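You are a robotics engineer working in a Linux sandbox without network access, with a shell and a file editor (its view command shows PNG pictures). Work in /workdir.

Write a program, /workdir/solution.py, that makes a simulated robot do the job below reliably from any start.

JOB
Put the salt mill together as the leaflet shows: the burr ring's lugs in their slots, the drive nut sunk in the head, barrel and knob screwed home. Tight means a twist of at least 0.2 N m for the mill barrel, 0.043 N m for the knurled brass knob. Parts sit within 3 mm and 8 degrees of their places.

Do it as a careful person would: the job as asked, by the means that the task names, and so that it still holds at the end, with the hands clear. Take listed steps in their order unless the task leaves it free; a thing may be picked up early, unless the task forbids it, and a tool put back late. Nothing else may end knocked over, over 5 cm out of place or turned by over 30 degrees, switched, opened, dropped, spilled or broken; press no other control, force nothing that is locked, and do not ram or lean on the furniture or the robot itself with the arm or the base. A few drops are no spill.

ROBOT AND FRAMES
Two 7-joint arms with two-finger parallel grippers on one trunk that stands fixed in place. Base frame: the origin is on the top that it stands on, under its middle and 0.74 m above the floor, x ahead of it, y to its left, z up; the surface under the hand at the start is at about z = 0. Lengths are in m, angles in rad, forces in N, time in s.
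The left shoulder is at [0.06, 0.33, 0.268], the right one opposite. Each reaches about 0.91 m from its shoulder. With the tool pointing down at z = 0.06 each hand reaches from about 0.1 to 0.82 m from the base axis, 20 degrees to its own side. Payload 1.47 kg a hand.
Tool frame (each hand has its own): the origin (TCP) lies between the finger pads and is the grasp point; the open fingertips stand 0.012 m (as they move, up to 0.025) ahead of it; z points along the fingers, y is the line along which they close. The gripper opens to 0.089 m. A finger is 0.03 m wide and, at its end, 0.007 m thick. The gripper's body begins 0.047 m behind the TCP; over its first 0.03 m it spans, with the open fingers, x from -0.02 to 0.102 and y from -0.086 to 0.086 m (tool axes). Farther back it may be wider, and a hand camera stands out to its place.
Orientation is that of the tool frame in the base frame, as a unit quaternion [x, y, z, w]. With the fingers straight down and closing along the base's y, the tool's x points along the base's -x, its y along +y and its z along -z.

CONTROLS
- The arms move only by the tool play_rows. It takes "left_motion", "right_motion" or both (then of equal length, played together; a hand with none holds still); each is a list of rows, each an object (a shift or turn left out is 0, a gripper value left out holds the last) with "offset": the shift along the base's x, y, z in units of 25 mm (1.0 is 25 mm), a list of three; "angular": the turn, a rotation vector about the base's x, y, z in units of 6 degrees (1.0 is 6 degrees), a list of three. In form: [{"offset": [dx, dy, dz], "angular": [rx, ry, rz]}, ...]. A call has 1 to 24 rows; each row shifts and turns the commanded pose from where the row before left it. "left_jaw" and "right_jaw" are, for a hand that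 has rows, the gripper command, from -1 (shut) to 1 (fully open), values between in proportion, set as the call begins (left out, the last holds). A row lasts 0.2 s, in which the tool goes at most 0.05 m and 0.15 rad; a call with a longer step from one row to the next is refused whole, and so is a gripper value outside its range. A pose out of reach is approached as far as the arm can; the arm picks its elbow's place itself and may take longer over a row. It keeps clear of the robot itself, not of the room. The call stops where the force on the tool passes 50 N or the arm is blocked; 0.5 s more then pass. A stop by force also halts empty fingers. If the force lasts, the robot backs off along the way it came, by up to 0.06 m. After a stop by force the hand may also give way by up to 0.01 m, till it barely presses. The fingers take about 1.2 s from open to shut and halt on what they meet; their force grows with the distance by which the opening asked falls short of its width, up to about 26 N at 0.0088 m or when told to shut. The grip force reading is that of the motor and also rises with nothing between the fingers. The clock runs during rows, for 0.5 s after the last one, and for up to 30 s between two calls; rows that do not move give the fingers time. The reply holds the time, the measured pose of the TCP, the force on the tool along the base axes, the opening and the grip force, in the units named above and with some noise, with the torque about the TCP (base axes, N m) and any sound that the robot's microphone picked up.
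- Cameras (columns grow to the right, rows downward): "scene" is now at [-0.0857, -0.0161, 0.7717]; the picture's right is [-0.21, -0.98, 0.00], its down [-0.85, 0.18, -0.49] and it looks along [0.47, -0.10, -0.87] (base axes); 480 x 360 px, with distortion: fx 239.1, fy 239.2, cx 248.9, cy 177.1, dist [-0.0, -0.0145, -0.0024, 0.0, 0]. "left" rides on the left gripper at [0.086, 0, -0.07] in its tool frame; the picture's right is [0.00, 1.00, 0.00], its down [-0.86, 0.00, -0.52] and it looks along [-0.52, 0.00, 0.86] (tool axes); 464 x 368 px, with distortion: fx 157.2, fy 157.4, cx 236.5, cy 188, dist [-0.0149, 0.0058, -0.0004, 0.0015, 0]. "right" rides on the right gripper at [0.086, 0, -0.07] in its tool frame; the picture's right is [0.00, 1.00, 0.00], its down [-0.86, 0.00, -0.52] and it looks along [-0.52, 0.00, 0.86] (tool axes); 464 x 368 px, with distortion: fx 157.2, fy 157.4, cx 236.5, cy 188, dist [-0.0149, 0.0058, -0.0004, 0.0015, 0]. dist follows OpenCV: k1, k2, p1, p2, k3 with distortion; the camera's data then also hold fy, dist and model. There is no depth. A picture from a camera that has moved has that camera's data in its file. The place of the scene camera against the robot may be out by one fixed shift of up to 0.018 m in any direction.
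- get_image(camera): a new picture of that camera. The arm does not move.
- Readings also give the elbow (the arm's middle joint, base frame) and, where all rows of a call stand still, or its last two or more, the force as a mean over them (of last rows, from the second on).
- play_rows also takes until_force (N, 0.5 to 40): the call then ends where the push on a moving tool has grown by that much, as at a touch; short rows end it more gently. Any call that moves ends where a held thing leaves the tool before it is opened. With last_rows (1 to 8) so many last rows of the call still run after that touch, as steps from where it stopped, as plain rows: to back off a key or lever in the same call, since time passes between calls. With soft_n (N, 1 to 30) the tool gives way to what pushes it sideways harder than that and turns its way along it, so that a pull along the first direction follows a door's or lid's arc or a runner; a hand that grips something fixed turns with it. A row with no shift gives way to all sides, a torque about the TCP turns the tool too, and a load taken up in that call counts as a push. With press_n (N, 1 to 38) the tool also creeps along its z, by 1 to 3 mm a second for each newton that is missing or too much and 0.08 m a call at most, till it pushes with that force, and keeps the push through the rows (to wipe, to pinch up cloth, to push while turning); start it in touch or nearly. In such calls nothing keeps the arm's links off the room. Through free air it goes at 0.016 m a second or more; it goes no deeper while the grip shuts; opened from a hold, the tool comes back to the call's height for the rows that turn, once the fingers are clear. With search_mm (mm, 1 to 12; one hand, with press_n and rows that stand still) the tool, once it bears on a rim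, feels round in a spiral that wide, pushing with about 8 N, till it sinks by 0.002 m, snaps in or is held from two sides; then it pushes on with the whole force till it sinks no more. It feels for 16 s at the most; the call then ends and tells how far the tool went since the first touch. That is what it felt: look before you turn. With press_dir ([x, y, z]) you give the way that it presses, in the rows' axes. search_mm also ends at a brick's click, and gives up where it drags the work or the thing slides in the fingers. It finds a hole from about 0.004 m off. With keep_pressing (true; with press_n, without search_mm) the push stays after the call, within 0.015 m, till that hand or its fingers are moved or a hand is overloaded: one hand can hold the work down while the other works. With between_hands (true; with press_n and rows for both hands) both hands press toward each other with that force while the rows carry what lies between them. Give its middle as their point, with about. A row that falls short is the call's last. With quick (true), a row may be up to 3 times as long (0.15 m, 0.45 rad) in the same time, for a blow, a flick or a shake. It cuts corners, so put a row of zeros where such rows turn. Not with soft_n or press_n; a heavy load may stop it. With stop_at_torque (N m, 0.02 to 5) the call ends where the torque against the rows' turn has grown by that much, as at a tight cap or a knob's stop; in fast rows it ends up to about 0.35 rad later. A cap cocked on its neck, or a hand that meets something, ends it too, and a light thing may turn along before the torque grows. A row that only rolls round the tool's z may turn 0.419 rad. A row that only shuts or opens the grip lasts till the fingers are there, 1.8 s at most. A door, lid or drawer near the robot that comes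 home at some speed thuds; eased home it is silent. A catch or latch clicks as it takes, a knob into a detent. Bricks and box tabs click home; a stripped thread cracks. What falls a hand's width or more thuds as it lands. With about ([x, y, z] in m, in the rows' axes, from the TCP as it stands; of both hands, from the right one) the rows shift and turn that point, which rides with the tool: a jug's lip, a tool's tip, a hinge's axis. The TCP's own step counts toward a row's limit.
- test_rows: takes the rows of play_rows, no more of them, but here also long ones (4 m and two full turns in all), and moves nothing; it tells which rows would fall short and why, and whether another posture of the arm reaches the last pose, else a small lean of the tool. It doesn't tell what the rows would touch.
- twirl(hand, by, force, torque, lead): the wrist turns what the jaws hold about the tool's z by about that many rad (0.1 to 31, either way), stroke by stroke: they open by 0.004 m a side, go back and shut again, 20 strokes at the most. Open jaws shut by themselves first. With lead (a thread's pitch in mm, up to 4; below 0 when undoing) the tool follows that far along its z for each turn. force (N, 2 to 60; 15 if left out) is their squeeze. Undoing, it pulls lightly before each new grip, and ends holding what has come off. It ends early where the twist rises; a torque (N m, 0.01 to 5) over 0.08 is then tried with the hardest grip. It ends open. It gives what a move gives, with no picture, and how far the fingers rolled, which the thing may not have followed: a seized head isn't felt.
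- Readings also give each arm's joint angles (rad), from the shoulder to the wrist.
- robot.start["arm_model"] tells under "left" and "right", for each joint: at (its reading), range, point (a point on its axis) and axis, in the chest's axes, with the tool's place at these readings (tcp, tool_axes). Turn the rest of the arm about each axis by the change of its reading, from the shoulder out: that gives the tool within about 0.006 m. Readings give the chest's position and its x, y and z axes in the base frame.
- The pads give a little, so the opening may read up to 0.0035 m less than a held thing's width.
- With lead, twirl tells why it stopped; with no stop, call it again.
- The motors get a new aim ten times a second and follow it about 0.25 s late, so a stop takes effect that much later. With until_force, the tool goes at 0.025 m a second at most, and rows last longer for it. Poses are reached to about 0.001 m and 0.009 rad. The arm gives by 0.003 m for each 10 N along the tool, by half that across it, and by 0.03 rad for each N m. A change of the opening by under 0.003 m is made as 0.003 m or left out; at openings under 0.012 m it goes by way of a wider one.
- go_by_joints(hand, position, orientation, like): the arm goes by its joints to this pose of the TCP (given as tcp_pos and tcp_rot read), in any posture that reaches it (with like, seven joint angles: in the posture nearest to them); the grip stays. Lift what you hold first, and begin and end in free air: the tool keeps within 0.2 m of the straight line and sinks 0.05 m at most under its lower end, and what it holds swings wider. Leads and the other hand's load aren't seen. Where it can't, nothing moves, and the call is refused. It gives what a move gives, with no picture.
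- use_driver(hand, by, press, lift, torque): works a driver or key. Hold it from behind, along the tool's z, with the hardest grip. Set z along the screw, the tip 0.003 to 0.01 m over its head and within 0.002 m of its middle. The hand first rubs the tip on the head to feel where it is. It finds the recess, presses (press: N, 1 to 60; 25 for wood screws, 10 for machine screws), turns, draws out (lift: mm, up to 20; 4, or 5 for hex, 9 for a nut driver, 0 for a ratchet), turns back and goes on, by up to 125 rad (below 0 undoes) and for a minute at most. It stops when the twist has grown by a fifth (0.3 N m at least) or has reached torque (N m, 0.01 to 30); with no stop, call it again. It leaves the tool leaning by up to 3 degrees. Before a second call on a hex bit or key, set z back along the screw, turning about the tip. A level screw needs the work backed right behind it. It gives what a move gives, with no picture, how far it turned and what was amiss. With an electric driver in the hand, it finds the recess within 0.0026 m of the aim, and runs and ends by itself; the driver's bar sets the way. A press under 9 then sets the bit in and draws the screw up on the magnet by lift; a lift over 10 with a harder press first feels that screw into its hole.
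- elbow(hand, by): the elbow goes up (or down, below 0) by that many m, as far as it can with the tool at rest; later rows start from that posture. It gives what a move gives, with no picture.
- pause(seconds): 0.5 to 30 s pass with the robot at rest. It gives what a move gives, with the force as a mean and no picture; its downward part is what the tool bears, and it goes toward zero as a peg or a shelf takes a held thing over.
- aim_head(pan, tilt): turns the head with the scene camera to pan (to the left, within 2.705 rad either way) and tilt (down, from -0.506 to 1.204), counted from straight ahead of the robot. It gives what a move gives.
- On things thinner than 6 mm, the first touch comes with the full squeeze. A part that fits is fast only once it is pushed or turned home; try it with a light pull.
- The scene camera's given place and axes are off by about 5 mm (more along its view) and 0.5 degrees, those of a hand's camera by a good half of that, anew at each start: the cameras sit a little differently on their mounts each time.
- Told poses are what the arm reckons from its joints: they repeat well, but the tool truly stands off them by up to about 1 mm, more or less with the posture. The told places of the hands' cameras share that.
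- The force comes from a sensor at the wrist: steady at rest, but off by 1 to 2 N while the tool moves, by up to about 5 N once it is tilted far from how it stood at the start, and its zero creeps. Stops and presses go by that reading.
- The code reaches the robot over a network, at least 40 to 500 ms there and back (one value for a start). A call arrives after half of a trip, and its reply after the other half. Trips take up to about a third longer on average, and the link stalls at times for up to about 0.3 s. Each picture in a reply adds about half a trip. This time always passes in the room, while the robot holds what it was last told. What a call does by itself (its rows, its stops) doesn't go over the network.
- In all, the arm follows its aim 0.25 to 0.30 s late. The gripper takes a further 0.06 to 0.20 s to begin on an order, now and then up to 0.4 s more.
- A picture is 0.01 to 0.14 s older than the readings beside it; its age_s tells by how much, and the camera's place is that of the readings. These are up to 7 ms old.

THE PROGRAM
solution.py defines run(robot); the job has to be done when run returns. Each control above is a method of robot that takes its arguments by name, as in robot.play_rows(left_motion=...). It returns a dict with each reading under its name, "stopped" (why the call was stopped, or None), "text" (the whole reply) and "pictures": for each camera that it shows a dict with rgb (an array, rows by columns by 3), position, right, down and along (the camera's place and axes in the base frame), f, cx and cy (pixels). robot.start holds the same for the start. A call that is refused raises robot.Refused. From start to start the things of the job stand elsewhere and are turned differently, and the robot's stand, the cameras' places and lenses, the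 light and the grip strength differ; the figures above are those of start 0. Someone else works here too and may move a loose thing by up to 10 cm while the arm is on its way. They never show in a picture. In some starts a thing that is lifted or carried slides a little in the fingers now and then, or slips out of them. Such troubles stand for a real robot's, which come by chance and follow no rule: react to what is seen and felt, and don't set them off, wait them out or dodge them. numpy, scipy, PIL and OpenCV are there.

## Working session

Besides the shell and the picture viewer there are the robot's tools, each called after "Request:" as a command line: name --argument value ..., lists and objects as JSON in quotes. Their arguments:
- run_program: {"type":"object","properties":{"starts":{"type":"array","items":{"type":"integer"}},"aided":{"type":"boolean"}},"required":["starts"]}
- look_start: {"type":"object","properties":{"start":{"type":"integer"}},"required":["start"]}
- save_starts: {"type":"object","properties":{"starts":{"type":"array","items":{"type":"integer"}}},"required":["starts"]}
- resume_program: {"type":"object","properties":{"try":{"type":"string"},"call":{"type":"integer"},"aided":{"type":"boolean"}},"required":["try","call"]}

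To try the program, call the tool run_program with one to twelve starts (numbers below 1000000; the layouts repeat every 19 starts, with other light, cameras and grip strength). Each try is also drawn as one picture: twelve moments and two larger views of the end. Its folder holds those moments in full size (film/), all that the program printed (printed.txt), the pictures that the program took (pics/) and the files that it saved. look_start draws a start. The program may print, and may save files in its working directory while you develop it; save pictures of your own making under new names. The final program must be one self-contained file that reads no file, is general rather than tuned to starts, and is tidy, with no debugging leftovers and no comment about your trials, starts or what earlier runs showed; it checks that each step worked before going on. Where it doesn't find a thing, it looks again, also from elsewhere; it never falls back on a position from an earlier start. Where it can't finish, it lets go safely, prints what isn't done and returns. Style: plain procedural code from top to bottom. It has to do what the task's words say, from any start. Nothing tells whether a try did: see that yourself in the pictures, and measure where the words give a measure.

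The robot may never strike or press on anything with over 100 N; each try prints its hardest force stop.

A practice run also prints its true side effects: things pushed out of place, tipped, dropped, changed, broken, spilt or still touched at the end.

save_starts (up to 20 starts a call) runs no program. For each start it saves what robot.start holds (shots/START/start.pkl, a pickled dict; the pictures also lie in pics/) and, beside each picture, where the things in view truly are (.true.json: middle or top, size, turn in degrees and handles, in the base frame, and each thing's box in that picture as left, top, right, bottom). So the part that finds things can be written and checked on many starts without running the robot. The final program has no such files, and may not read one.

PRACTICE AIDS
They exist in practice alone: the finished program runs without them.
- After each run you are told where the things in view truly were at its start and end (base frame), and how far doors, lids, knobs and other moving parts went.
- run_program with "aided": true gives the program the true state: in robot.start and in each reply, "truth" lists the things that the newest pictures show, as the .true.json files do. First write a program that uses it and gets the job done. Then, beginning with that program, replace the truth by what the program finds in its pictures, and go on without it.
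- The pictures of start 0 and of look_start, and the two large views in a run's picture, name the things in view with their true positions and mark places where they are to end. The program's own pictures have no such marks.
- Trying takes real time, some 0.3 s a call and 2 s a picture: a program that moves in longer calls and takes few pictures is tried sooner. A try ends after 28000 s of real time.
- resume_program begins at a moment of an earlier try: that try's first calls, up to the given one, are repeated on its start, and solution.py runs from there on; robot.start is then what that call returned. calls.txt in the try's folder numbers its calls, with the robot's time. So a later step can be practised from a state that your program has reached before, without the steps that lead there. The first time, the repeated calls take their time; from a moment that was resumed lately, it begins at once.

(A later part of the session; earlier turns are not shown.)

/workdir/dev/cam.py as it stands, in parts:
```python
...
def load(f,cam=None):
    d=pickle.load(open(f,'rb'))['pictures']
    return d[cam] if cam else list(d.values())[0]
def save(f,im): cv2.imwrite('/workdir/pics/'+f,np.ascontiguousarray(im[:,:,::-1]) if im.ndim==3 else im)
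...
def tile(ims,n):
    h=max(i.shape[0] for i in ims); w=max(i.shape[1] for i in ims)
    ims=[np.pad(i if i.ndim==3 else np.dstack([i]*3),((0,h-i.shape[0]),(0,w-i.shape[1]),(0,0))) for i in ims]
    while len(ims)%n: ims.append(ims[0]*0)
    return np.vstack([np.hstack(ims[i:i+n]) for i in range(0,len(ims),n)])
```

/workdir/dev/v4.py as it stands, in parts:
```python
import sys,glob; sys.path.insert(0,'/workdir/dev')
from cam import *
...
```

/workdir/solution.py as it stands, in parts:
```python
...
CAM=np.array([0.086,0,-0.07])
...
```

```bash
cd /workdir; ls runs; grep -E 'begin|end|goj' runs/0{08,09,10,11}*/printed.txt; cat runs/008*2/printed.txt | head -20
```

```text
002_start1
003_start0
004_start0
005_start0
006_start0
007_start0
008_start16
008_start2
008_start7
008_start8
runs/008_start16/printed.txt:begin 1798071134.9146614
runs/008_start16/printed.txt:goj 2.443688154220581 2.4
runs/008_start16/printed.txt:goj 7.519483804702759 7.7
runs/008_start16/printed.txt:end 54.132185220718384
runs/008_start2/printed.txt:begin 1798071134.9206195
runs/008_start2/printed.txt:goj 1.5140221118927002 1.8
runs/008_start2/printed.txt:goj 2.955211877822876 3.6
runs/008_start2/printed.txt:end 38.66346216201782
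runs/008_start7/printed.txt:begin 1798071134.9121566
runs/008_start7/printed.txt:goj 2.068225383758545 2.3
runs/008_start7/printed.txt:goj 6.848738670349121 8.7
runs/008_start7/printed.txt:end 57.32476019859314
runs/008_start8/printed.txt:begin 1798071134.920991
runs/008_start8/printed.txt:goj 2.0951590538024902 2.4
runs/008_start8/printed.txt:goj 6.811074495315552 8.7
runs/008_start8/printed.txt:end 54.70678448677063
begin 1798071134.9206195
goj 1.5140221118927002 1.8
goj 2.955211877822876 3.6
rows 1 real 1.0 sim 0.9 err [-0.3  0.5 -0.3] [-2. -4.  2.] [1.072, 0.12, -0.084, 2.04, 0.007, 0.979, -2.159] None
  pic 1.0
rows 4 real 1.1 sim 1.4 err [ 0.3  0.  -0.4] [-1.  1. -1.] [1.108, 0.124, -0.126, 2.037, 0.019, 0.984, -0.595] None
  pic 1.7
rows 4 real 1.1 sim 1.5 err [-0.2 -0.1  0.2] [ 2.  2. -2.] [1.15, 0.12, -0.168, 2.04, 0.028, 0.983, 0.97] None
  pic 1.2
rows 4 real 1.5 sim 1.5 err [ 0.1 -0.1 -0.2] [ 1. -4. -6.] [1.196, 0.12, -0.215, 2.044, 0.03, 0.977, 2.545] None
  pic 1.0
rows 6 real 1.5 sim 2.3 err [-0.6 -0.1 -0.3] [ 0.  0. -3.] [0.997, -0.637, -0.34, 2.717, -0.232, 1.045, 2.409] None
  pic 1.2
rows 4 real 1.5 sim 1.5 err [0.3 0.1 0.2] [6. 0. 4.] [1.335, -0.752, -0.649, 2.698, -0.471, 1.126, 1.038] None
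  pic 0.9
rows 4 real 1.5 sim 1.5 err [-0.1 -0.3  0. ] [ 6. -3.  7.] [1.653, -0.981, -0.887, 2.67, -0.731, 1.306, -0.297] None
  pic 0.9
rows 4 real 1.4 sim 1.5 err [-0.3  0.  -0.2] [0. 0. 2.] [1.909, -1.274, -0.998, 2.63, -0.934, 1.569, -1.658] None
  pic 0.8
rows 6 real 2.3 sim 2.2 err [-0.4 -0.2 -0.5] [ 2. -1. -3.] [1.22, -1.564, -1.033, 2.548, -1.108, 1.854, -1.918] Nonegrep: runs/009*/printed.txt: No such file or directory
grep: runs/010*/printed.txt: No such file or directory
grep: runs/011*/printed.txt: No such file or directory
```

```bash
cd /workdir
cat > dev/base1.py <<'E'
import pickle, time
import numpy as np, cv2
from scipy.spatial.transform import Rotation as Rot
S={'T':{},'cmd':{},'n':{}}
DOWN=np.diag([-1.,1.,-1.]); UP=np.array([0,0,1.]); CAM=np.array([0.086,0,-0.07])
LOG=open('log.txt','w')
def log(*a): print(*a,file=LOG,flush=True)
def rv(v): return Rot.from_rotvec(np.asarray(v,float)).as_matrix()
def rz(a): return rv([0,0,a])
def tool(yaw,tilt=0): return rz(np.radians(yaw))@DOWN@rv([0,-np.radians(tilt),0])
def note(r):
    if 'left_tcp_pos' in r: S['r']=r
    for t in r.get('truth') or []: S['T'][t['name'].split()[-1]]=t
    S['calls']=S.get('calls',-1)+1
    return r
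def pose(h):
    r=S['r']; return np.array(r[h+'_tcp_pos']),Rot.from_quat(r[h+'_tcp_rot']).as_matrix()
def resync(h): S['cmd'][h]=pose(h); S['n'][h]=0
STD=None
def show(tag='',h='right'):
    r=S['r']; p,R=pose(h)
    log(S['calls'],tag,'t',r['time'],np.round(p*1000,1),'yaw %.1f'%np.degrees(np.arctan2(-R[0,1],R[1,1])),'F',r[h+'_wrist_force'],'M',r[h+'_moment'],'w',r[h+'_width'],'g',r[h+'_gripper_force'],'q7',r[h+'_joint angles'][6],r['stopped'] or '',
        [l for l in r['text'].split('\n') if not l.startswith(('left_','right_','time','chest','head pan','right joints','left joints','truth'))] or '')
def tr(*ns):
    for n in ns:
        t=S['T'].get(n)
        if t: log('   T',n,t['centre'],t['yaw'],t['tilt'],t['foot_top_z'],{k:v for k,v in t.items() if k not in('name','centre','size','yaw','tilt','foot_top_z','box')} or '')
def go(p=None,R=None,h='right',step=0.045,astep=0.14,jaw=None,still=0,**kw):
    p0,R0=S['cmd'][h]
    p=p0 if p is None else np.array(p,float); R=R0 if R is None else R
    d=p-p0; w=Rot.from_matrix(R@R0.T).as_rotvec()
    n=max(1,int(np.ceil(max(np.linalg.norm(d)/step,np.linalg.norm(w)/astep))))
    rows=[{'offset':list(d/n/0.025),'angular':list(np.degrees(w)/n/6)}]*n+[{}]*still
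    for i in range(0,len(rows),24):
        a={h+'_motion':rows[i:i+24]}
        if jaw is not None: a[h+'_jaw']=jw(jaw)
        r=note(S['robot'].play_rows(**a,**kw))
        if r['stopped']: show('STOP',h); break
    if r['stopped'] or 'press_n' in kw: resync(h)
    elif np.linalg.norm(d)>0.002 and not kw:
        S['n'][h]+=1; k=1/S['n'][h]; pm,Rm=pose(h)
        S['cmd'][h]=(p+k*(pm-p),rv(k*Rot.from_matrix(Rm@R.T).as_rotvec())@R)
    else: S['cmd'][h]=(p,R)
    return r
def jw(w): return float(np.clip(w/0.0445-1,-1,1))
def grip(w,h='right'): return note(S['robot'].play_rows(**{h+'_motion':[{}],h+'_jaw':jw(w)}))
def snap(name,c='right'):
    r=note(S['robot'].get_image(camera=c))
    pickle.dump({**S['r'],**r},open('%03d_%s.pkl'%(S['calls'],name),'wb'))
    return r['pictures'][c]
def goj(p,R,h='right',q7=None):
    s=1 if h=='right' else -1
    az=np.arctan2(p[1]+.33*s,p[0]-.06); yaw=np.arctan2(-R[0,1],R[1,1])
    like=[s*az,0,0,2,0,1.2,s*((az-yaw)%(2*np.pi)-np.pi) if q7 is None else q7]
    r=note(S['robot'].go_by_joints(hand=h,position=list(p),orientation=list(Rot.from_matrix(R).as_quat()),like=like))
    S['cmd'][h]=(np.array(p,float),R); S['n'][h]=3
    return r
def tipz(w): return np.sqrt(0.055**2-(0.0355-(0.0889-w)/2)**2)-0.030
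def begin(robot):
    S['robot']=robot; note(robot.start); resync('left'); resync('right')
def cur(h='right'): return S['cmd'][h][0]
def pick(n,R,zt,w,gx=0,close=0,high=0.2):
    """zt: height where the finger end crosses the axis. returns offset: part bottom centre in tool frame"""
    def at():
        c=S['T'][n]['centre']; return np.array([c[0],c[1],zt])-R@[gx,0,tipz(w)]
    p=at(); goj([p[0],p[1],high],R)
    go(p+UP*0.04,R,jaw=w+0.018); snap('above_'+n)
    if np.linalg.norm(at()-p)>0.002: p=at(); go(p+UP*0.04,R)
    go(p,R,step=0.02); grip(close); show('shut '+n); pm,Rm=pose('right'); c=S['T'][n]['centre']
    off=Rm.T@(np.array([c[0],c[1],0])-pm); off[1]=0
    go([p[0],p[1],high],R,still=2); show('lifted')
    return off
E
cat dev/base1.py > solution.py; cat >> solution.py <<'E'
def run(robot):
    begin(robot); T=S['T']
    goj([0.25,0.55,0.35],tool(0),'left')
    B=np.array([0.2,0.07,0])
    off=pick('foot',tool(-23),0.004,0.057)
    R=tool(-30)
    go(B-R@off+UP*0.15,R); go(B-R@off+UP*0.01,R); go(B-R@off-UP*0.004,R,step=0.002,until_force=3); show('foot down')
    grip(0.08); go(cur()+UP*0.05); snap('foot'); tr('foot'); go(cur()+UP*0.12)
    B[:2]=T['foot']['centre'][:2]
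    # spindle
    a=T['spindle']['yaw']; u=-np.array([np.cos(np.radians(a)),np.sin(np.radians(a)),0]); c=np.array(T['spindle']['centre'])
    R=tool(a+180,-35); log(R,u)
    if R[:,2]@u>0: R=tool(a+180,35)
    g=np.array([0,0,0.016]); p=c+u*0.02-R@g
    goj(p+UP*0.15,R); go(p+UP*0.04,R,jaw=0.025); snap('above_spindle'); go(p,R,step=0.02); grip(0); show('spindle shut')
    pm,Rm=pose('right'); off=Rm.T@(c-u*0.0815-pm); off[1]=0
    go(p+UP*0.03,R,step=0.01); go(p+UP*0.2,R); snap('held_spindle'); tr('spindle')
    R=tool(a+180,55)
    go(cur(),R); go(B-R@off+UP*0.09,R); go(B-R@off+UP*0.04,R,still=2); show('spindle above'); snap('spindle_over'); tr('spindle')
    go(B-R@off+UP*0.02,R,step=0.01)
    go(B-R@off-UP*0.003,R,step=0.002,until_force=2); show('spindle down'); log('bottom',pose('right')[0]+pose('right')[1]@off); snap('spindle_in'); tr('spindle','foot')
    grip(0.03); go(cur()-R[:,2]*0.05); snap('spindle_free'); tr('spindle','foot'); go(cur()+UP*0.1)
    # spring
    off=pick('spring',tool(-20,33),0.0125,0.0124,close=0.007,high=0.25)
    R=tool(-30,33); q=B-R@off
    go(q+UP*0.22,R); go(q+UP*0.18,R,still=2); snap('spring_over'); tr('spring','spindle')
    go(q+UP*0.135,R,step=0.003,until_force=2); show('spring on'); snap('spring_on'); tr('spring','spindle')
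    go(q+UP*0.02,R,step=0.005,until_force=2); show('spring down'); log('bottom',pose('right')[0]+pose('right')[1]@off); snap('spring_down'); tr('spring','spindle')
    grip(0.03); go(cur()-R[:,2]*0.04); snap('spring_free'); tr('spring','spindle'); go(cur()+UP*0.16)
    # ring
    off=pick('ring',tool(T['ring']['yaw']-180,33),0.019,0.0324,high=0.25)
    R=tool(T['foot']['yaw'],33); q=B-R@off
    go(q+UP*0.22,R); go(q+UP*0.18,R,still=2); snap('ring_over'); tr('ring','spindle')
    go(q+UP*0.06,R,step=0.005,until_force=2); show('ring on'); snap('ring_on'); tr('ring','spindle')
    go(q+UP*0.0,R,step=0.003,until_force=2); show('ring down'); log('bottom',pose('right')[0]+pose('right')[1]@off); snap('ring_down'); tr('ring','spindle','foot')
    grip(0.05); show('open'); go(cur()-R[:,2]*0.04); snap('ring_free'); tr('ring','spring','spindle','foot'); go(cur()+UP*0.16)
E
```

```text
(no output)
```

Request:
run_program --starts '[0]' --aided true

```text
start 0: the program ran to its end; ended at 97 s after 69 calls; force stops 1, the hardest at 80 N; side effects: none; picture: runs/009_start0/film.png
truly, at the start (base frame, m): mill foot middle [0.5, 0.178, 0.015], turned -23.0 degrees; mill spindle middle [0.396, -0.207, 0.027], turned -107.0 degrees; mill spring middle [0.41, -0.037, 0.012], turned -108.0 degrees; burr ring middle [0.464, 0.008, 0.014], turned 114.0 degrees; brass band middle [0.236, -0.08, 0.004], turned 24.0 degrees; guide bush middle [0.316, -0.023, 0.009], turned 103.0 degrees; mill head middle [0.319, 0.084, 0.019], turned -83.0 degrees; hexagon drive nut middle [0.42, 0.15, 0.007], turned 132.0 degrees; mill barrel middle [0.216, -0.285, 0.049], turned 62.0 degrees; knurled brass knob middle [0.304, -0.081, 0.01], turned 160.0 degrees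; salt mill leaflet middle [0.616, -0.119, 0.133], turned -87.0 degrees; spindle rest middle [0.384, -0.246, 0.014], turned -107.0 degrees; hinge pin middle [0.345, 0.282, 0.02], turned -79.0 degrees; pin rest middle [0.345, 0.3, 0.01], turned -90.0 degrees; pin cap middle [0.345, 0.334, 0.02], turned 67.0 degrees; ball knob middle [0.25, 0.31, 0.015], turned -90.0 degrees
truly, at the end (base frame, m): mill foot middle [0.201, 0.074, 0.015], turned -30.0 degrees; mill spindle middle [0.201, 0.074, 0.086], turned -105.0 degrees; mill spring middle [0.202, 0.074, 0.04], turned -130.0 degrees; burr ring middle [0.201, 0.074, 0.028], turned 150.0 degrees; brass band middle [0.236, -0.08, 0.004], turned 24.0 degrees; guide bush middle [0.316, -0.023, 0.009], turned 103.0 degrees; mill head middle [0.319, 0.084, 0.019], turned -83.0 degrees; hexagon drive nut middle [0.42, 0.15, 0.007], turned 132.0 degrees; mill barrel middle [0.216, -0.285, 0.049], turned 62.0 degrees; knurled brass knob middle [0.304, -0.081, 0.01], turned 160.0 degrees; ball knob middle [0.25, 0.31, 0.015], turned -90.0 degrees; hinge pin middle [0.345, 0.282, 0.02], turned -79.0 degrees; press lever middle [0.36, 0.585, 0.031], turned -90.0 degrees; pin rest middle [0.345, 0.3, 0.01], turned -90.0 degrees; juice cup middle [0.26, 0.695, 0.031], turned -90.0 degrees; pin cap middle [0.345, 0.334, 0.02], turned 67.0 degrees
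```

```bash
cd /workdir; cat > dev/sheet.py <<'E'
import sys,glob; sys.path.insert(0,'/workdir/dev')
from cam import *
D=sys.argv[1]; fs=sorted(glob.glob(D+'/*.pkl'))
if len(sys.argv)>2: fs=[f for f in fs if any(k in f.split('/')[-1] for k in sys.argv[2:])]
ims=[]
for f in fs:
    im=load(f)['rgb'][:300,80:400].copy(); cv2.putText(im,f.split('/')[-1][:-4],(2,12),0,.45,(0,255,255),1); ims.append(im)
save('v.png',tile(ims,min(5,len(ims))))
E
D=$(ls -d runs/* | tail -1); cat $D/log.txt; python3 dev/sheet.py $D
```

```text
7 shut foot t 16.1 [579.8 165.6  25.6] yaw -23.0 F [0.0, -0.1, 0.4] M [0.02, 0.0, 0.0] w 0.0559 g 26.4 q7 -1.957  
8 lifted t 17.3 [578.6 164.6 122.2] yaw -23.0 F [-0.3, 0.0, -2.7] M [-0.01, -0.03, 0.0] w 0.0559 g 25.7 q7 -1.965  ['right hand out of reach, approached as far as the arm can: row 3 (row 3: the arm is stretched; short by 0.033 m and 0.0 rad)']
10 STOP t 21.6 [200.8  73.5  26.2] yaw -30.1 F [0.1, 0.0, -1.6] M [0.04, -0.05, 0.0] w 0.0559 g 16.5 q7 -1.332 stopped in row 3 (right hand): the force on the tool passed its limit at 80 N (the readings are from after the stop); the commanded pose is now the measured one ['stops so far: 1, the hardest at 80 N', 'stopped in row 3 (right hand): the force on the tool passed its limit at 80 N (the readings are from after the stop); the commanded pose is now the measured one']
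11 STOP t 22.6 [200.6  73.7  25.8] yaw -30.1 F [-0.4, -1.3, -1.0] M [0.02, -0.04, -0.03] w 0.0559 g 25.4 q7 -1.328 stopped in row 2 (right hand): the force on the tool changed by as much as was asked; the commanded pose now lies on the row's line, as far along as the tool got ['stops so far: 1, the hardest at 80 N', "stopped in row 2 (right hand): the force on the tool changed by as much as was asked; the commanded pose now lies on the row's line, as far along as the tool got"]
11 foot down t 22.6 [200.6  73.7  25.8] yaw -30.1 F [-0.4, -1.3, -1.0] M [0.02, -0.04, -0.03] w 0.0559 g 25.4 q7 -1.328 stopped in row 2 (right hand): the force on the tool changed by as much as was asked; the commanded pose now lies on the row's line, as far along as the tool got ['stops so far: 1, the hardest at 80 N', "stopped in row 2 (right hand): the force on the tool changed by as much as was asked; the commanded pose now lies on the row's line, as far along as the tool got"]
   T foot [0.201, 0.074, 0.015] -30.0 0 [0.0, 0.03] 
[[-0.23949688 -0.95630476 -0.16769752]
 [-0.783359    0.2923717  -0.54851387]
 [ 0.57357644  0.         -0.81915204]] [ 0.2923717   0.95630476 -0.        ]
20 spindle shut t 36.8 [ 404.7 -179.2   40.1] yaw 73.2 F [1.1, -0.6, -0.2] M [0.06, 0.14, -0.12] w 0.0053 g 24.6 q7 2.733  ['stops so far: 1, the hardest at 80 N']
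   T spindle [0.396, -0.207, 0.227] -112.0 90 [0.217, 0.237] 
26 spindle above t 46.5 [197.3  61.6 151.1] yaw 73.4 F [-1.5, 1.3, -1.0] M [-0.02, -0.16, -0.22] w 0.0053 g 24.5 q7 2.564  ['stops so far: 1, the hardest at 80 N']
   T spindle [0.201, 0.074, 0.122] -107.0 0 [0.041, 0.204] 
29 STOP t 50.7 [196.9  61.3 114.8] yaw 73.1 F [-1.7, 1.3, 0.0] M [-0.02, -0.15, -0.21] w 0.0053 g 24.2 q7 1.861 stopped in row 11 (right hand): the force on the tool changed by as much as was asked; the commanded pose now lies on the row's line, as far along as the tool got ['stops so far: 1, the hardest at 80 N', "stopped in row 11 (right hand): the force on the tool changed by as much as was asked; the commanded pose now lies on the row's line, as far along as the tool got"]
29 spindle down t 50.7 [196.9  61.3 114.8] yaw 73.1 F [-1.7, 1.3, 0.0] M [-0.02, -0.15, -0.21] w 0.0053 g 24.2 q7 1.861 stopped in row 11 (right hand): the force on the tool changed by as much as was asked; the commanded pose now lies on the row's line, as far along as the tool got ['stops so far: 1, the hardest at 80 N', "stopped in row 11 (right hand): the force on the tool changed by as much as was asked; the commanded pose now lies on the row's line, as far along as the tool got"]
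bottom [0.200345   0.07374693 0.00415078]
   T spindle [0.201, 0.074, 0.086] -107.0 0 [0.004, 0.167] 
   T foot [0.201, 0.074, 0.015] -30.0 0 [0.0, 0.03] 
   T spindle [0.201, 0.074, 0.086] -107.0 0 [0.004, 0.167] 
   T foot [0.201, 0.074, 0.015] -30.0 0 [0.0, 0.03] 
39 shut spring t 64.0 [396.8 -32.3  33.8] yaw -19.8 F [0.1, 0.5, -0.6] M [-0.06, -0.05, -0.05] w 0.0115 g 12.3 q7 -0.84  ['stops so far: 1, the hardest at 80 N']
40 lifted t 66.2 [397.1 -32.8 250. ] yaw -20.3 F [0.0, 0.3, -0.6] M [-0.02, -0.03, -0.05] w 0.0115 g 11.6 q7 -1.539  ['stops so far: 1, the hardest at 80 N']
   T spring [0.202, 0.074, 0.192] -118.0 1 [0.18, 0.204] 
   T spindle [0.201, 0.074, 0.086] -107.0 0 [0.004, 0.167] 
44 spring on t 72.3 [189.6  80.6 189.7] yaw -29.9 F [0.2, 0.2, -0.7] M [-0.03, -0.01, -0.03] w 0.0115 g 12.4 q7 -0.799  ['right hand out of reach, approached as far as the arm can: row 10 (row 10: the arm would meet the other arm; short by 0.003 m and 0.0 rad)', 'stops so far: 1, the hardest at 80 N']
   T spring [0.202, 0.074, 0.168] -118.0 1 [0.156, 0.18] 
   T spindle [0.201, 0.074, 0.086] -107.0 0 [0.004, 0.167] 
46 spring down t 73.4 [189.6  80.6 189.7] yaw -29.9 F [0.2, 0.2, -0.8] M [-0.03, -0.01, -0.04] w 0.0115 g 11.9 q7 -0.799  ['right hand out of reach, approached as far as the arm can: row 1 (row 1: the arm would meet the other arm; short by 0.005 m and 0.0 rad)', 'stops so far: 1, the hardest at 80 N']
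bottom [0.20247334 0.07321337 0.15585129]
   T spring [0.202, 0.074, 0.168] -118.0 1 [0.156, 0.18] 
   T spindle [0.201, 0.074, 0.086] -107.0 0 [0.004, 0.167] 
   T spring [0.201, 0.074, 0.04] -135.0 0 [0.028, 0.052] 
   T spindle [0.201, 0.074, 0.086] -107.0 0 [0.004, 0.167] 
56 shut ring t 83.4 [458.5  19.9  39.6] yaw -66.0 F [1.0, -0.4, -0.1] M [-0.03, 0.1, -0.07] w 0.0324 g 25.9 q7 -0.843  ['stops so far: 1, the hardest at 80 N']
57 lifted t 85.5 [458.4  20.2 249.8] yaw -66.0 F [0.8, -0.2, -1.0] M [0.03, 0.1, -0.06] w 0.0324 g 26.2 q7 -1.014  ['stops so far: 1, the hardest at 80 N']
   T ring [0.201, 0.074, 0.194] 150.0 0 [0.18, 0.208] 
   T spindle [0.201, 0.074, 0.086] -107.0 0 [0.004, 0.167] 
62 ring on t 92.2 [190.1  80.5 187.8] yaw -30.2 F [0.3, 0.4, -1.2] M [-0.05, 0.03, -0.05] w 0.0324 g 26.1 q7 -0.852  ['right hand out of reach, approached as far as the arm can: row 1 (row 1: the arm would meet the other arm; short by 0.005 m and 0.0 rad)', 'stops so far: 1, the hardest at 80 N']
   T ring [0.202, 0.074, 0.162] 150.0 0 [0.148, 0.176] 
   T spindle [0.201, 0.074, 0.086] -107.0 0 [0.004, 0.167] 
64 ring down t 93.3 [190.1  80.5 187.7] yaw -30.2 F [0.2, 0.4, -1.2] M [-0.04, 0.01, -0.04] w 0.0324 g 26.3 q7 -0.852  ['right hand out of reach, approached as far as the arm can: row 1 (row 1: the arm would meet the other arm; short by 0.003 m and 0.0 rad)', 'stops so far: 1, the hardest at 80 N']
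bottom [0.2014917  0.07402416 0.14809854]
   T ring [0.202, 0.074, 0.162] 150.0 0 [0.148, 0.176] 
   T spindle [0.201, 0.074, 0.086] -107.0 0 [0.004, 0.167] 
   T foot [0.201, 0.074, 0.015] -30.0 0 [0.0, 0.03] 
66 open t 94.8 [190.1  80.5 187.7] yaw -30.2 F [0.3, 0.4, -0.5] M [-0.05, 0.01, -0.05] w 0.0499 g 0.2 q7 -0.852  ['heard: thud', 'stops so far: 1, the hardest at 80 N']
   T ring [0.201, 0.074, 0.028] 150.0 0 [0.014, 0.042] 
   T spring [0.202, 0.074, 0.04] -130.0 0 [0.028, 0.052] 
   T spindle [0.201, 0.074, 0.086] -105.0 0 [0.004, 0.167] 
   T foot [0.201, 0.074, 0.015] -30.0 0 [0.0, 0.03] 
```

View /workdir/pics/v.png

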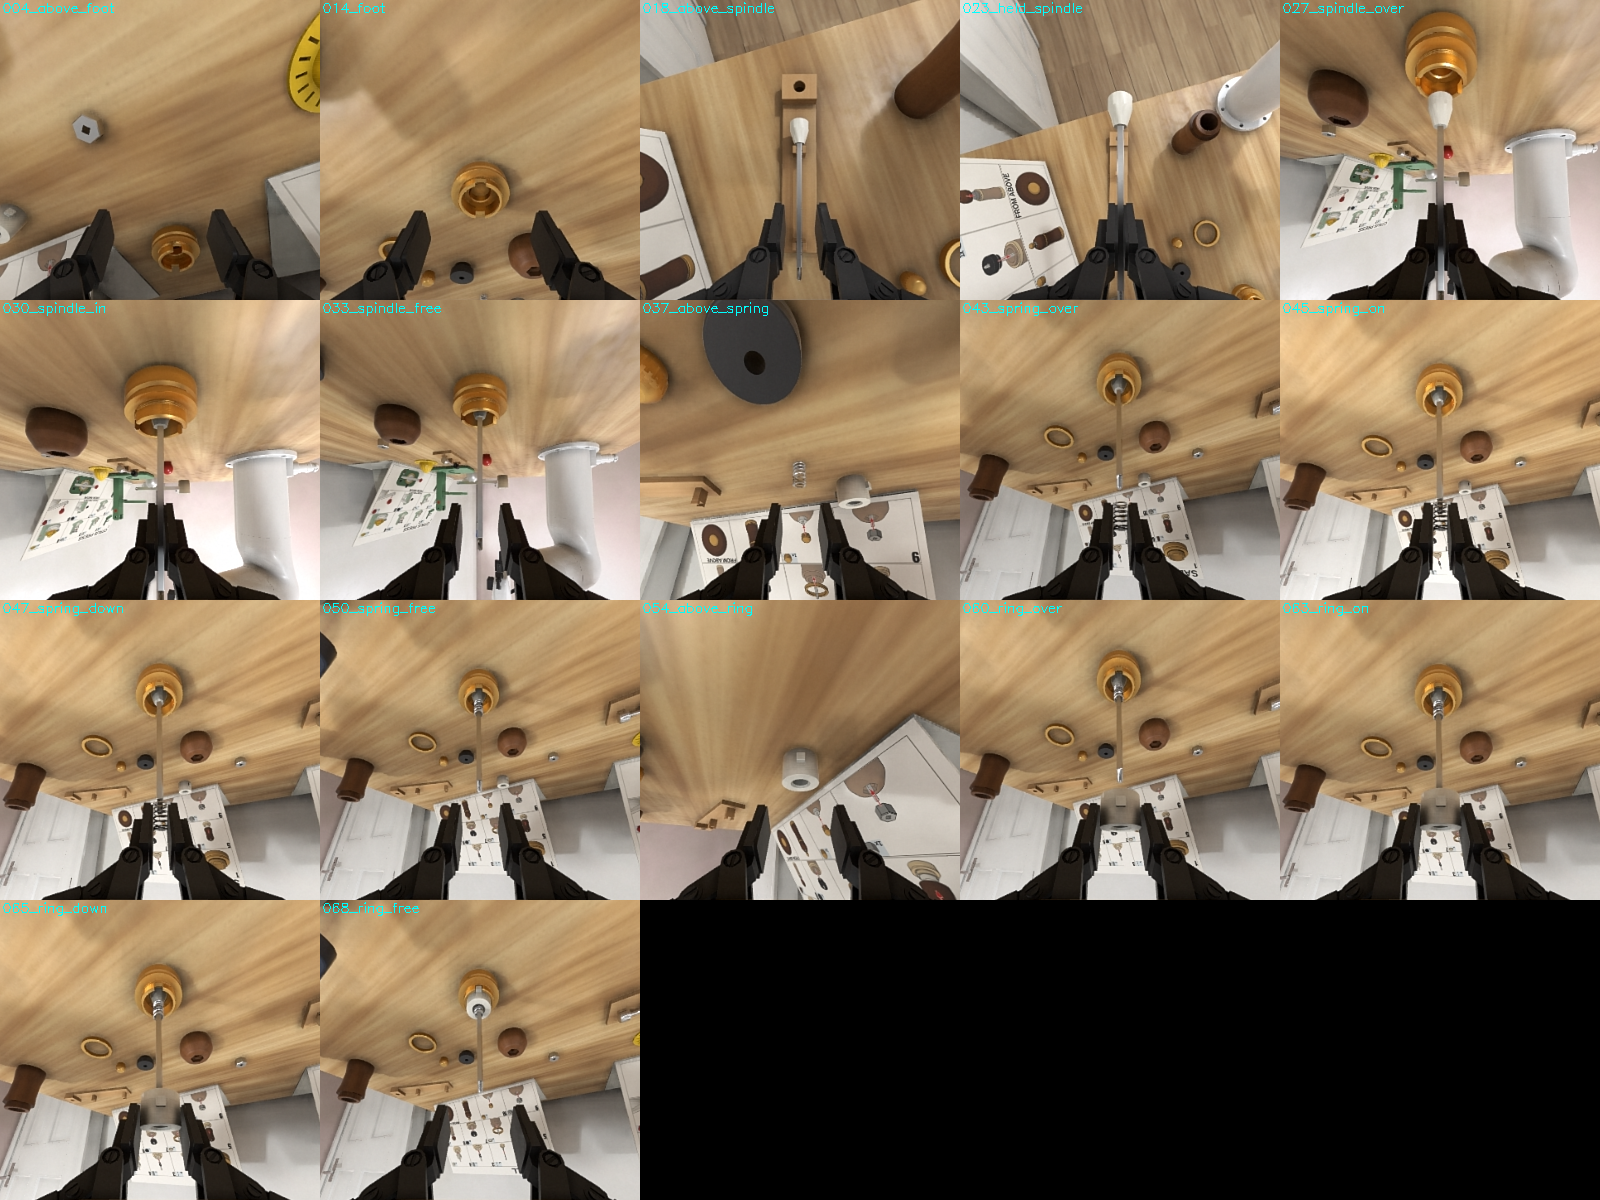

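```bash
cd /workdir
python3 - <<'E'
s=open('dev/base1.py').read()
s=s.replace("r[h+'_joint angles'][6],r['stopped'] or '',","r[h+'_joint angles'][6],").replace("'left joints','truth')","'left joints','truth','stops so')").replace("[l for l in r['text']","[l.replace('the force on the tool changed by as much as was asked; the commanded pose now lies on the row\\'s line, as far along as the tool got','TOUCH') for l in r['text']").replace("if r['stopped']: show('STOP',h); break","if r['stopped']:\n            if not kw: show('STOP',h)\n            break")
s=s.replace("np.linalg.norm(d)>0.002 and not kw:","np.linalg.norm(d)>0.002 and not kw and np.linalg.norm(pose(h)[0]-p)<0.004:")
s=s.replace("        if r['stopped']:\n","        if 'out of reach' in r['text']: show('SHORT',h)\n        if r['stopped']:\n")
open('dev/base1.py','w').write(s)
E
cat dev/base1.py > solution.py; cat >> solution.py <<'E'
def run(robot):
    begin(robot); T=S['T']
    B=np.array([0.201,0.074,0])
    T['barrel']={'centre':[0.216,-0.285,0.049]}
    off=pick('barrel',tool(-164),0.0905,0.042,high=0.3)
    R=tool(-80); q=B-R@off
    goj(q+UP*0.2,R); go(q+UP*0.18,R,still=2); snap('barrel_over'); tr('barrel','spindle')
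    go(q+UP*0.055,R,step=0.01); snap('barrel_on')
    go(q+UP*0.01,R,step=0.003,until_force=3); show('barrel down'); log('bottom',pose('right')[0]+pose('right')[1]@off); snap('barrel_down'); tr('barrel','spindle','foot')
    for i in range(3):
        r=note(robot.twirl(hand='right',by=6.3,force=20,torque=0.25,lead=2)); show('twirl'); log([k for k in r if not k.startswith(('left_','right_'))],r['stopped']); snap('twirl'); tr('barrel','spindle','foot')
E
```

```text
(no output)
```

Request:
resume_program --try "009_start0" --call 69 --aided true

```text
start 0: the program ran to its end; ended at 198 s after 19 calls; force stops 1, the hardest at 80 N; side effects: none; picture: runs/010_start0/film.png
truly, at the start (base frame, m): mill foot middle [0.5, 0.178, 0.015], turned -23.0 degrees; mill spindle middle [0.396, -0.207, 0.027], turned -107.0 degrees; mill spring middle [0.41, -0.037, 0.012], turned -108.0 degrees; burr ring middle [0.464, 0.008, 0.014], turned 114.0 degrees; brass band middle [0.236, -0.08, 0.004], turned 24.0 degrees; guide bush middle [0.316, -0.023, 0.009], turned 103.0 degrees; mill head middle [0.319, 0.084, 0.019], turned -83.0 degrees; hexagon drive nut middle [0.42, 0.15, 0.007], turned 132.0 degrees; mill barrel middle [0.216, -0.285, 0.049], turned 62.0 degrees; knurled brass knob middle [0.304, -0.081, 0.01], turned 160.0 degrees; salt mill leaflet middle [0.616, -0.119, 0.133], turned -87.0 degrees; spindle rest middle [0.384, -0.246, 0.014], turned -107.0 degrees; hinge pin middle [0.345, 0.282, 0.02], turned -79.0 degrees; pin rest middle [0.345, 0.3, 0.01], turned -90.0 degrees; pin cap middle [0.345, 0.334, 0.02], turned 67.0 degrees; ball knob middle [0.25, 0.31, 0.015], turned -90.0 degrees
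truly, at the end (base frame, m): mill foot middle [0.2, 0.074, 0.015], turned -47.0 degrees; mill spindle middle [0.201, 0.074, 0.086], turned -122.0 degrees; mill spring middle [0.201, 0.074, 0.04], turned -147.0 degrees; burr ring middle [0.2, 0.074, 0.028], turned 134.0 degrees; brass band middle [0.236, -0.08, 0.004], turned 24.0 degrees; guide bush middle [0.316, -0.023, 0.009], turned 103.0 degrees; mill head middle [0.319, 0.084, 0.019], turned -83.0 degrees; hexagon drive nut middle [0.42, 0.15, 0.007], turned 132.0 degrees; mill barrel middle [0.2, 0.074, 0.067], turned 147.0 degrees; knurled brass knob middle [0.304, -0.081, 0.01], turned 160.0 degrees; hinge pin middle [0.345, 0.282, 0.02], turned -79.0 degrees; ball knob middle [0.25, 0.31, 0.015], turned -90.0 degrees; pin rest middle [0.345, 0.3, 0.01], turned -90.0 degrees; pin cap middle [0.345, 0.334, 0.02], turned 67.0 degrees; press lever middle [0.36, 0.585, 0.031], turned -90.0 degrees; juice cup middle [0.26, 0.695, 0.031], turned -90.0 degrees
```

```bash
cd /workdir; D=$(ls -d runs/* | tail -1); echo $D; cat $D/log.txt; tail -12 $D/calls.txt
```

```text
runs/010_start0
5 shut barrel t 104.7 [ 215.8 -284.7  114.5] yaw -163.9 F [0.1, -0.1, 0.2] M [0.02, 0.04, 0.0] w 0.0439 g 25.7 q7 0.654 
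6 lifted t 106.7 [ 215.7 -284.   300.5] yaw -164.0 F [-0.1, -0.1, -0.9] M [0.03, -0.02, -0.02] w 0.0439 g 24.9 q7 0.724 
   T barrel [0.201, 0.074, 0.229] 146.0 0 [0.181, 0.278] 
   T spindle [0.201, 0.074, 0.086] -105.0 0 [0.004, 0.167] 
12 barrel down t 117.3 [201.1  73.7 136.7] yaw -80.0 F [-0.4, -0.8, 0.2] M [0.0, -0.02, 0.0] w 0.0439 g 25.2 q7 -0.506 ['stopped in row 14 (right hand): TOUCH']
bottom [0.20139816 0.07386707 0.0222    ]
   T barrel [0.201, 0.074, 0.071] 146.0 0 [0.022, 0.119] 
   T spindle [0.202, 0.074, 0.086] -105.0 0 [0.004, 0.167] 
   T foot [0.201, 0.074, 0.015] -30.0 0 [0.0, 0.03] 
14 twirl t 137.4 [200.9  73.7 135.1] yaw 99.8 F [0.0, 0.1, -0.2] M [0.01, 0.0, -0.01] w 0.0653 g 0.0 q7 2.63 ['fingers rolled: 6.283', 'strokes: 3']
['stopped', 'text', 'time', 'chest position', 'chest axes', 'head pan, tilt', 'stops so far', 'fingers rolled', 'strokes', 'truth', 'pictures'] None
   T barrel [0.2, 0.075, 0.069] 146.0 0 [0.02, 0.117] 
   T spindle [0.201, 0.074, 0.086] -171.0 0 [0.004, 0.167] 
   T foot [0.2, 0.075, 0.015] -96.0 0 [0.0, 0.03] 
16 twirl t 167.7 [200.5  73.7 134. ] yaw 99.7 F [-0.2, 0.3, 0.2] M [-0.02, -0.04, -0.01] w 0.0653 g 0.0 q7 2.634 ['fingers rolled: 6.283', 'strokes: 3']
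['stopped', 'text', 'time', 'chest position', 'chest axes', 'head pan, tilt', 'stops so far', 'fingers rolled', 'strokes', 'truth', 'pictures'] None
   T barrel [0.201, 0.075, 0.067] 146.0 0 [0.019, 0.116] 
   T spindle [0.201, 0.075, 0.086] 125.0 0 [0.004, 0.167] 
   T foot [0.201, 0.075, 0.015] -160.0 0 [0.0, 0.03] 
18 twirl t 197.9 [200.1  73.7 134.5] yaw 99.8 F [0.0, 0.1, 0.0] M [-0.01, 0.0, -0.01] w 0.0653 g 0.0 q7 2.634 ['fingers rolled: 6.283', 'strokes: 3']
['stopped', 'text', 'time', 'chest position', 'chest axes', 'head pan, tilt', 'stops so far', 'fingers rolled', 'strokes', 'truth', 'pictures'] None
   T barrel [0.2, 0.074, 0.067] 147.0 0 [0.018, 0.115] 
   T spindle [0.201, 0.074, 0.086] -122.0 0 [0.004, 0.167] 
   T foot [0.2, 0.074, 0.015] -47.0 0 [0.0, 0.03] 
77 110.2 s play_rows
78 110.4 s get_image
79 113.7 s play_rows
80 113.8 s get_image
81 117.3 s play_rows
82 117.4 s get_image
83 137.4 s twirl
84 137.6 s get_image
85 167.7 s twirl
86 167.8 s get_image
87 197.9 s twirl
88 198.0 s get_image
```

```bash
cd /workdir; cat dev/base1.py > solution.py; cat >> solution.py <<'E'
def turn(deg,n,**kw):
    r=note(S['robot'].play_rows(right_motion=[{'angular':[0,0,-deg/n/6]}]*n,**kw)); resync('right'); return r
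def back():
    grip(0.056); p=cur().copy(); go(p+UP*0.002)
    d=-np.degrees(S['r']['right_joint angles'][6]+2.9); turn(d,int(abs(d)/22)+1); go(p); grip(0); show('back')
def run(robot):
    begin(robot); T=S['T']
    snap('a'); tr('barrel','foot')
    for i in range(3):
        back()
        r=turn(300,20,press_n=8,stop_at_torque=0.08); show('turn'); snap('t'); tr('barrel','foot')
        if r['stopped']: break
    back()
    for f in (10,20,30,38):
        turn(0,4,press_n=f,keep_pressing=True); show('press')
        for j in range(2):
            turn(15,10,press_n=f,keep_pressing=True,stop_at_torque=0.5); show('turn %d'%f); snap('t'); tr('barrel','foot')
    grip(0.056); show('open')
E
```

```text
(no output)
```

Request:
resume_program --try "010_start0" --call 81 --aided true

```text
start 0: the program ran to its end; ended at 202 s after 48 calls; force stops 0; side effects: sm shaft is still touched; sm barrel is still touched; picture: runs/011_start0/film.png
truly, at the start (base frame, m): mill foot middle [0.5, 0.178, 0.015], turned -23.0 degrees; mill spindle middle [0.396, -0.207, 0.027], turned -107.0 degrees; mill spring middle [0.41, -0.037, 0.012], turned -108.0 degrees; burr ring middle [0.464, 0.008, 0.014], turned 114.0 degrees; brass band middle [0.236, -0.08, 0.004], turned 24.0 degrees; guide bush middle [0.316, -0.023, 0.009], turned 103.0 degrees; mill head middle [0.319, 0.084, 0.019], turned -83.0 degrees; hexagon drive nut middle [0.42, 0.15, 0.007], turned 132.0 degrees; mill barrel middle [0.216, -0.285, 0.049], turned 62.0 degrees; knurled brass knob middle [0.304, -0.081, 0.01], turned 160.0 degrees; salt mill leaflet middle [0.616, -0.119, 0.133], turned -87.0 degrees; spindle rest middle [0.384, -0.246, 0.014], turned -107.0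 degrees; hinge pin middle [0.345, 0.282, 0.02], turned -79.0 degrees; pin rest middle [0.345, 0.3, 0.01], turned -90.0 degrees; pin cap middle [0.345, 0.334, 0.02], turned 67.0 degrees; ball knob middle [0.25, 0.31, 0.015], turned -90.0 degrees
truly, at the end (base frame, m): mill foot middle [0.195, 0.099, 0.015], turned -133.0 degrees; mill spindle middle [0.194, 0.098, 0.086], turned 152.0 degrees; mill spring middle [0.194, 0.098, 0.04], turned 127.0 degrees; burr ring middle [0.195, 0.099, 0.028], turned 47.0 degrees; brass band middle [0.236, -0.08, 0.004], turned 24.0 degrees; guide bush middle [0.316, -0.023, 0.009], turned 103.0 degrees; mill head middle [0.319, 0.084, 0.019], turned -83.0 degrees; hexagon drive nut middle [0.42, 0.15, 0.007], turned 132.0 degrees; mill barrel middle [0.195, 0.099, 0.067], turned 43.0 degrees; knurled brass knob middle [0.304, -0.081, 0.01], turned 160.0 degrees; ball knob middle [0.25, 0.31, 0.015], turned -90.0 degrees; hinge pin middle [0.345, 0.282, 0.02], turned -79.0 degrees; pin rest middle [0.345, 0.3, 0.01], turned -90.0 degrees; pin cap middle [0.345, 0.334, 0.02], turned 67.0 degrees; press lever middle [0.36, 0.585, 0.031], turned -90.0 degrees; juice cup middle [0.26, 0.695, 0.031], turned -90.0 degrees
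```

```bash
cd /workdir; D=$(ls -d runs/* | tail -1); echo $D; cat $D/log.txt; tail -1 $D/calls.txt
```

```text
runs/011_start0
   T barrel [0.201, 0.074, 0.071] 146.0 0 [0.022, 0.119] 
   T foot [0.201, 0.074, 0.015] -30.0 0 [0.0, 0.03] 
6 back t 124.5 [201.   74.  137.2] yaw 57.3 F [-0.1, 0.1, 0.1] M [0.0, -0.01, -0.01] w 0.0428 g 25.4 q7 -2.902 
7 turn t 132.4 [201.5  77.5 134.9] yaw 117.3 F [-1.1, 2.7, 7.2] M [0.03, 0.08, 0.01] w 0.0424 g 25.3 q7 2.332 
   T barrel [0.202, 0.078, 0.069] -153.0 0 [0.02, 0.118] 
   T foot [0.202, 0.078, 0.015] -41.0 0 [0.0, 0.03] 
13 back t 141.6 [202.   77.7 135.2] yaw 57.0 F [-0.1, 0.0, 0.1] M [0.0, 0.0, -0.01] w 0.0424 g 26.0 q7 -2.906 
14 turn t 148.6 [201.1  78.5 133.5] yaw 117.1 F [-1.2, -2.0, 7.3] M [-0.11, 0.01, 0.01] w 0.0424 g 25.7 q7 2.34 
   T barrel [0.201, 0.079, 0.067] -93.0 0 [0.019, 0.116] 
   T foot [0.201, 0.079, 0.015] -43.0 0 [0.0, 0.03] 
20 back t 157.7 [201.3  78.5 133.5] yaw 57.0 F [0.0, 0.0, 0.1] M [0.0, 0.01, -0.01] w 0.0424 g 25.3 q7 -2.896 
21 turn t 160.7 [201.7  79.7 132.7] yaw -69.6 F [0.6, -0.5, 0.4] M [0.03, 0.03, -0.02] w 0.0424 g 25.4 q7 -0.677 ['stopped in row 10 (right hand): the torque grew by the amount asked; the commanded pose is now the measured one']
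   T barrel [0.202, 0.08, 0.067] 141.0 0 [0.018, 0.115] 
   T foot [0.202, 0.08, 0.015] -51.0 0 [0.0, 0.03] 
27 back t 167.7 [202.   79.6 133.4] yaw 57.7 F [0.4, -0.3, 0.1] M [0.0, 0.01, 0.0] w 0.0437 g 25.2 q7 -2.915 
28 press t 169.3 [202.   80.6 133.3] yaw 57.6 F [-0.1, -3.2, 9.4] M [-0.09, 0.03, -0.01] w 0.0437 g 25.3 q7 -2.906 
29 turn 10 t 171.9 [201.4  81.9 131.2] yaw 43.1 F [-0.8, -1.2, 10.4] M [-0.14, -0.03, 0.19] w 0.0424 g 24.1 q7 -2.644 
   T barrel [0.201, 0.081, 0.067] 133.0 0 [0.018, 0.115] 
   T foot [0.201, 0.081, 0.015] -55.0 0 [0.0, 0.03] 
31 turn 10 t 174.8 [201.5  82.2 130.8] yaw 28.4 F [0.2, 0.5, 9.5] M [-0.06, -0.07, 0.25] w 0.0424 g 24.3 q7 -2.389 
   T barrel [0.201, 0.082, 0.067] 119.0 0 [0.018, 0.115] 
   T foot [0.201, 0.082, 0.015] -65.0 0 [0.0, 0.03] 
33 press t 176.5 [202.1  82.7 127.2] yaw 28.1 F [-2.0, -3.8, 18.6] M [-0.28, 0.0, 0.15] w 0.0424 g 23.7 q7 -2.377 
34 turn 20 t 179.5 [203.3  83.8 127.1] yaw 13.4 F [0.4, -1.4, 20.7] M [-0.47, 0.08, 0.3] w 0.0428 g 23.8 q7 -2.11 
   T barrel [0.202, 0.084, 0.067] 104.0 0 [0.018, 0.115] 
   T foot [0.202, 0.084, 0.015] -73.0 0 [0.0, 0.03] 
36 turn 20 t 183.2 [203.4  82.6 126.9] yaw -1.6 F [2.0, -3.1, 19.3] M [-0.43, 0.03, 0.4] w 0.0428 g 24.4 q7 -1.855 
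   T barrel [0.202, 0.083, 0.067] 90.0 0 [0.018, 0.115] 
   T foot [0.202, 0.083, 0.015] -86.0 0 [0.0, 0.03] 
38 press t 184.8 [203.5  83.  126.8] yaw -2.1 F [0.3, -7.0, 29.8] M [-0.65, 0.17, 0.21] w 0.0428 g 24.2 q7 -1.848 
39 turn 30 t 188.6 [202.2  84.  127.1] yaw -11.8 F [-0.6, -2.1, 1.7] M [-0.1, 0.04, 0.02] w 0.0428 g 23.8 q7 -1.67 ['stopped in row 8 (right hand): the torque grew by the amount asked; the commanded pose is now the measured one']
   T barrel [0.201, 0.084, 0.067] 80.0 0 [0.018, 0.115] 
   T foot [0.201, 0.084, 0.015] -96.0 0 [0.0, 0.03] 
41 turn 30 t 191.4 [199.   89.4 127.1] yaw -26.1 F [-9.3, -6.3, 29.2] M [-0.4, 0.48, 0.09] w 0.0428 g 24.6 q7 -1.412 
   T barrel [0.197, 0.09, 0.067] 65.0 0 [0.018, 0.115] 
   T foot [0.197, 0.09, 0.015] -110.0 0 [0.0, 0.03] 
43 press t 193.1 [199.3  89.8 127.1] yaw -26.3 F [-10.2, -9.5, 37.3] M [-0.54, 0.56, 0.01] w 0.0428 g 24.5 q7 -1.407 
44 turn 38 t 196.0 [199.8  92.3 127.1] yaw -34.3 F [-0.9, -2.7, 2.3] M [-0.16, 0.02, 0.0] w 0.0428 g 24.6 q7 -1.267 ['stopped in row 7 (right hand): the torque grew by the amount asked; the commanded pose is now the measured one']
   T barrel [0.198, 0.093, 0.067] 57.0 0 [0.018, 0.115] 
   T foot [0.198, 0.093, 0.015] -119.0 0 [0.0, 0.03] 
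46 turn 38 t 199.8 [196.8  98.1 127.1] yaw -48.5 F [-10.9, -8.6, 34.9] M [-0.55, 0.63, 0.15] w 0.0424 g 24.1 q7 -1.016 
   T barrel [0.195, 0.099, 0.067] 43.0 0 [0.018, 0.116] 
   T foot [0.194, 0.099, 0.015] -133.0 0 [0.0, 0.03] 
48 open t 201.7 [196.4  97.3 120.5] yaw -49.0 F [-10.2, -4.5, 24.4] M [-0.45, 0.53, -0.07] w 0.0604 g 9.3 q7 -1.011 
129 201.7 s play_rows
```

```bash
cd /workdir
cat dev/base1.py > solution.py; cat >> solution.py <<'E'
def turn(deg,n,dz=0,**kw):
    p,R=S['cmd']['right']
    r=note(S['robot'].play_rows(right_motion=[{'angular':[0,0,-deg/n/6],'offset':[0,0,-dz/n/0.025]}]*n,**kw))
    S['cmd']['right']=(p-UP*dz,rz(-np.radians(deg))@R)
    if r['stopped']: resync('right')
    return r
def bottom(off): p,R=pose('right'); log('   bottom',np.round((p+R@off)*1000,1))
def run(robot):
    begin(robot); T=S['T']
    go(cur()-UP*0.004,step=0.002); show('push')
    for j in range(6):
        turn(6,4,0.0005); show('turn')
    snap('t'); tr('barrel','foot')
    go(cur()+UP*0.004,step=0.002); show('ease'); grip(0.06); go(cur()+UP*0.1); snap('barrel_free'); tr('barrel','foot','spindle')
    for n,zt,w,seat in (('band',0.002,0.054,0.107),('bush',0.009,0.035,0.108),('head',0.008,0.056,0.115)):
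        B=np.array(T['foot']['centre'])*[1,1,0]
        off=pick(n,tool(-80),zt,w,high=0.26)
        R=tool(-80); q=B-R@off
        go(q+UP*0.21,R); go(q+UP*0.18,R,still=2); snap(n+'_over'); tr(n,'spindle')
        go(q+UP*(seat-0.004),R,step=0.004,until_force=3); show(n+' down'); bottom(off); snap(n+'_down'); tr(n,'spindle','foot')
        go(q+UP*(seat-0.004),R,step=0.001,until_force=12); show(n+' push'); bottom(off)
        go(cur()+UP*0.002); grip(w+0.016); go(cur()+UP*0.08); snap(n+'_free'); tr(n,'spindle','foot')
    go([0.36,0.1,0.22]); snap('look'); tr('nut','knob')
E
```

```text
(no output)
```

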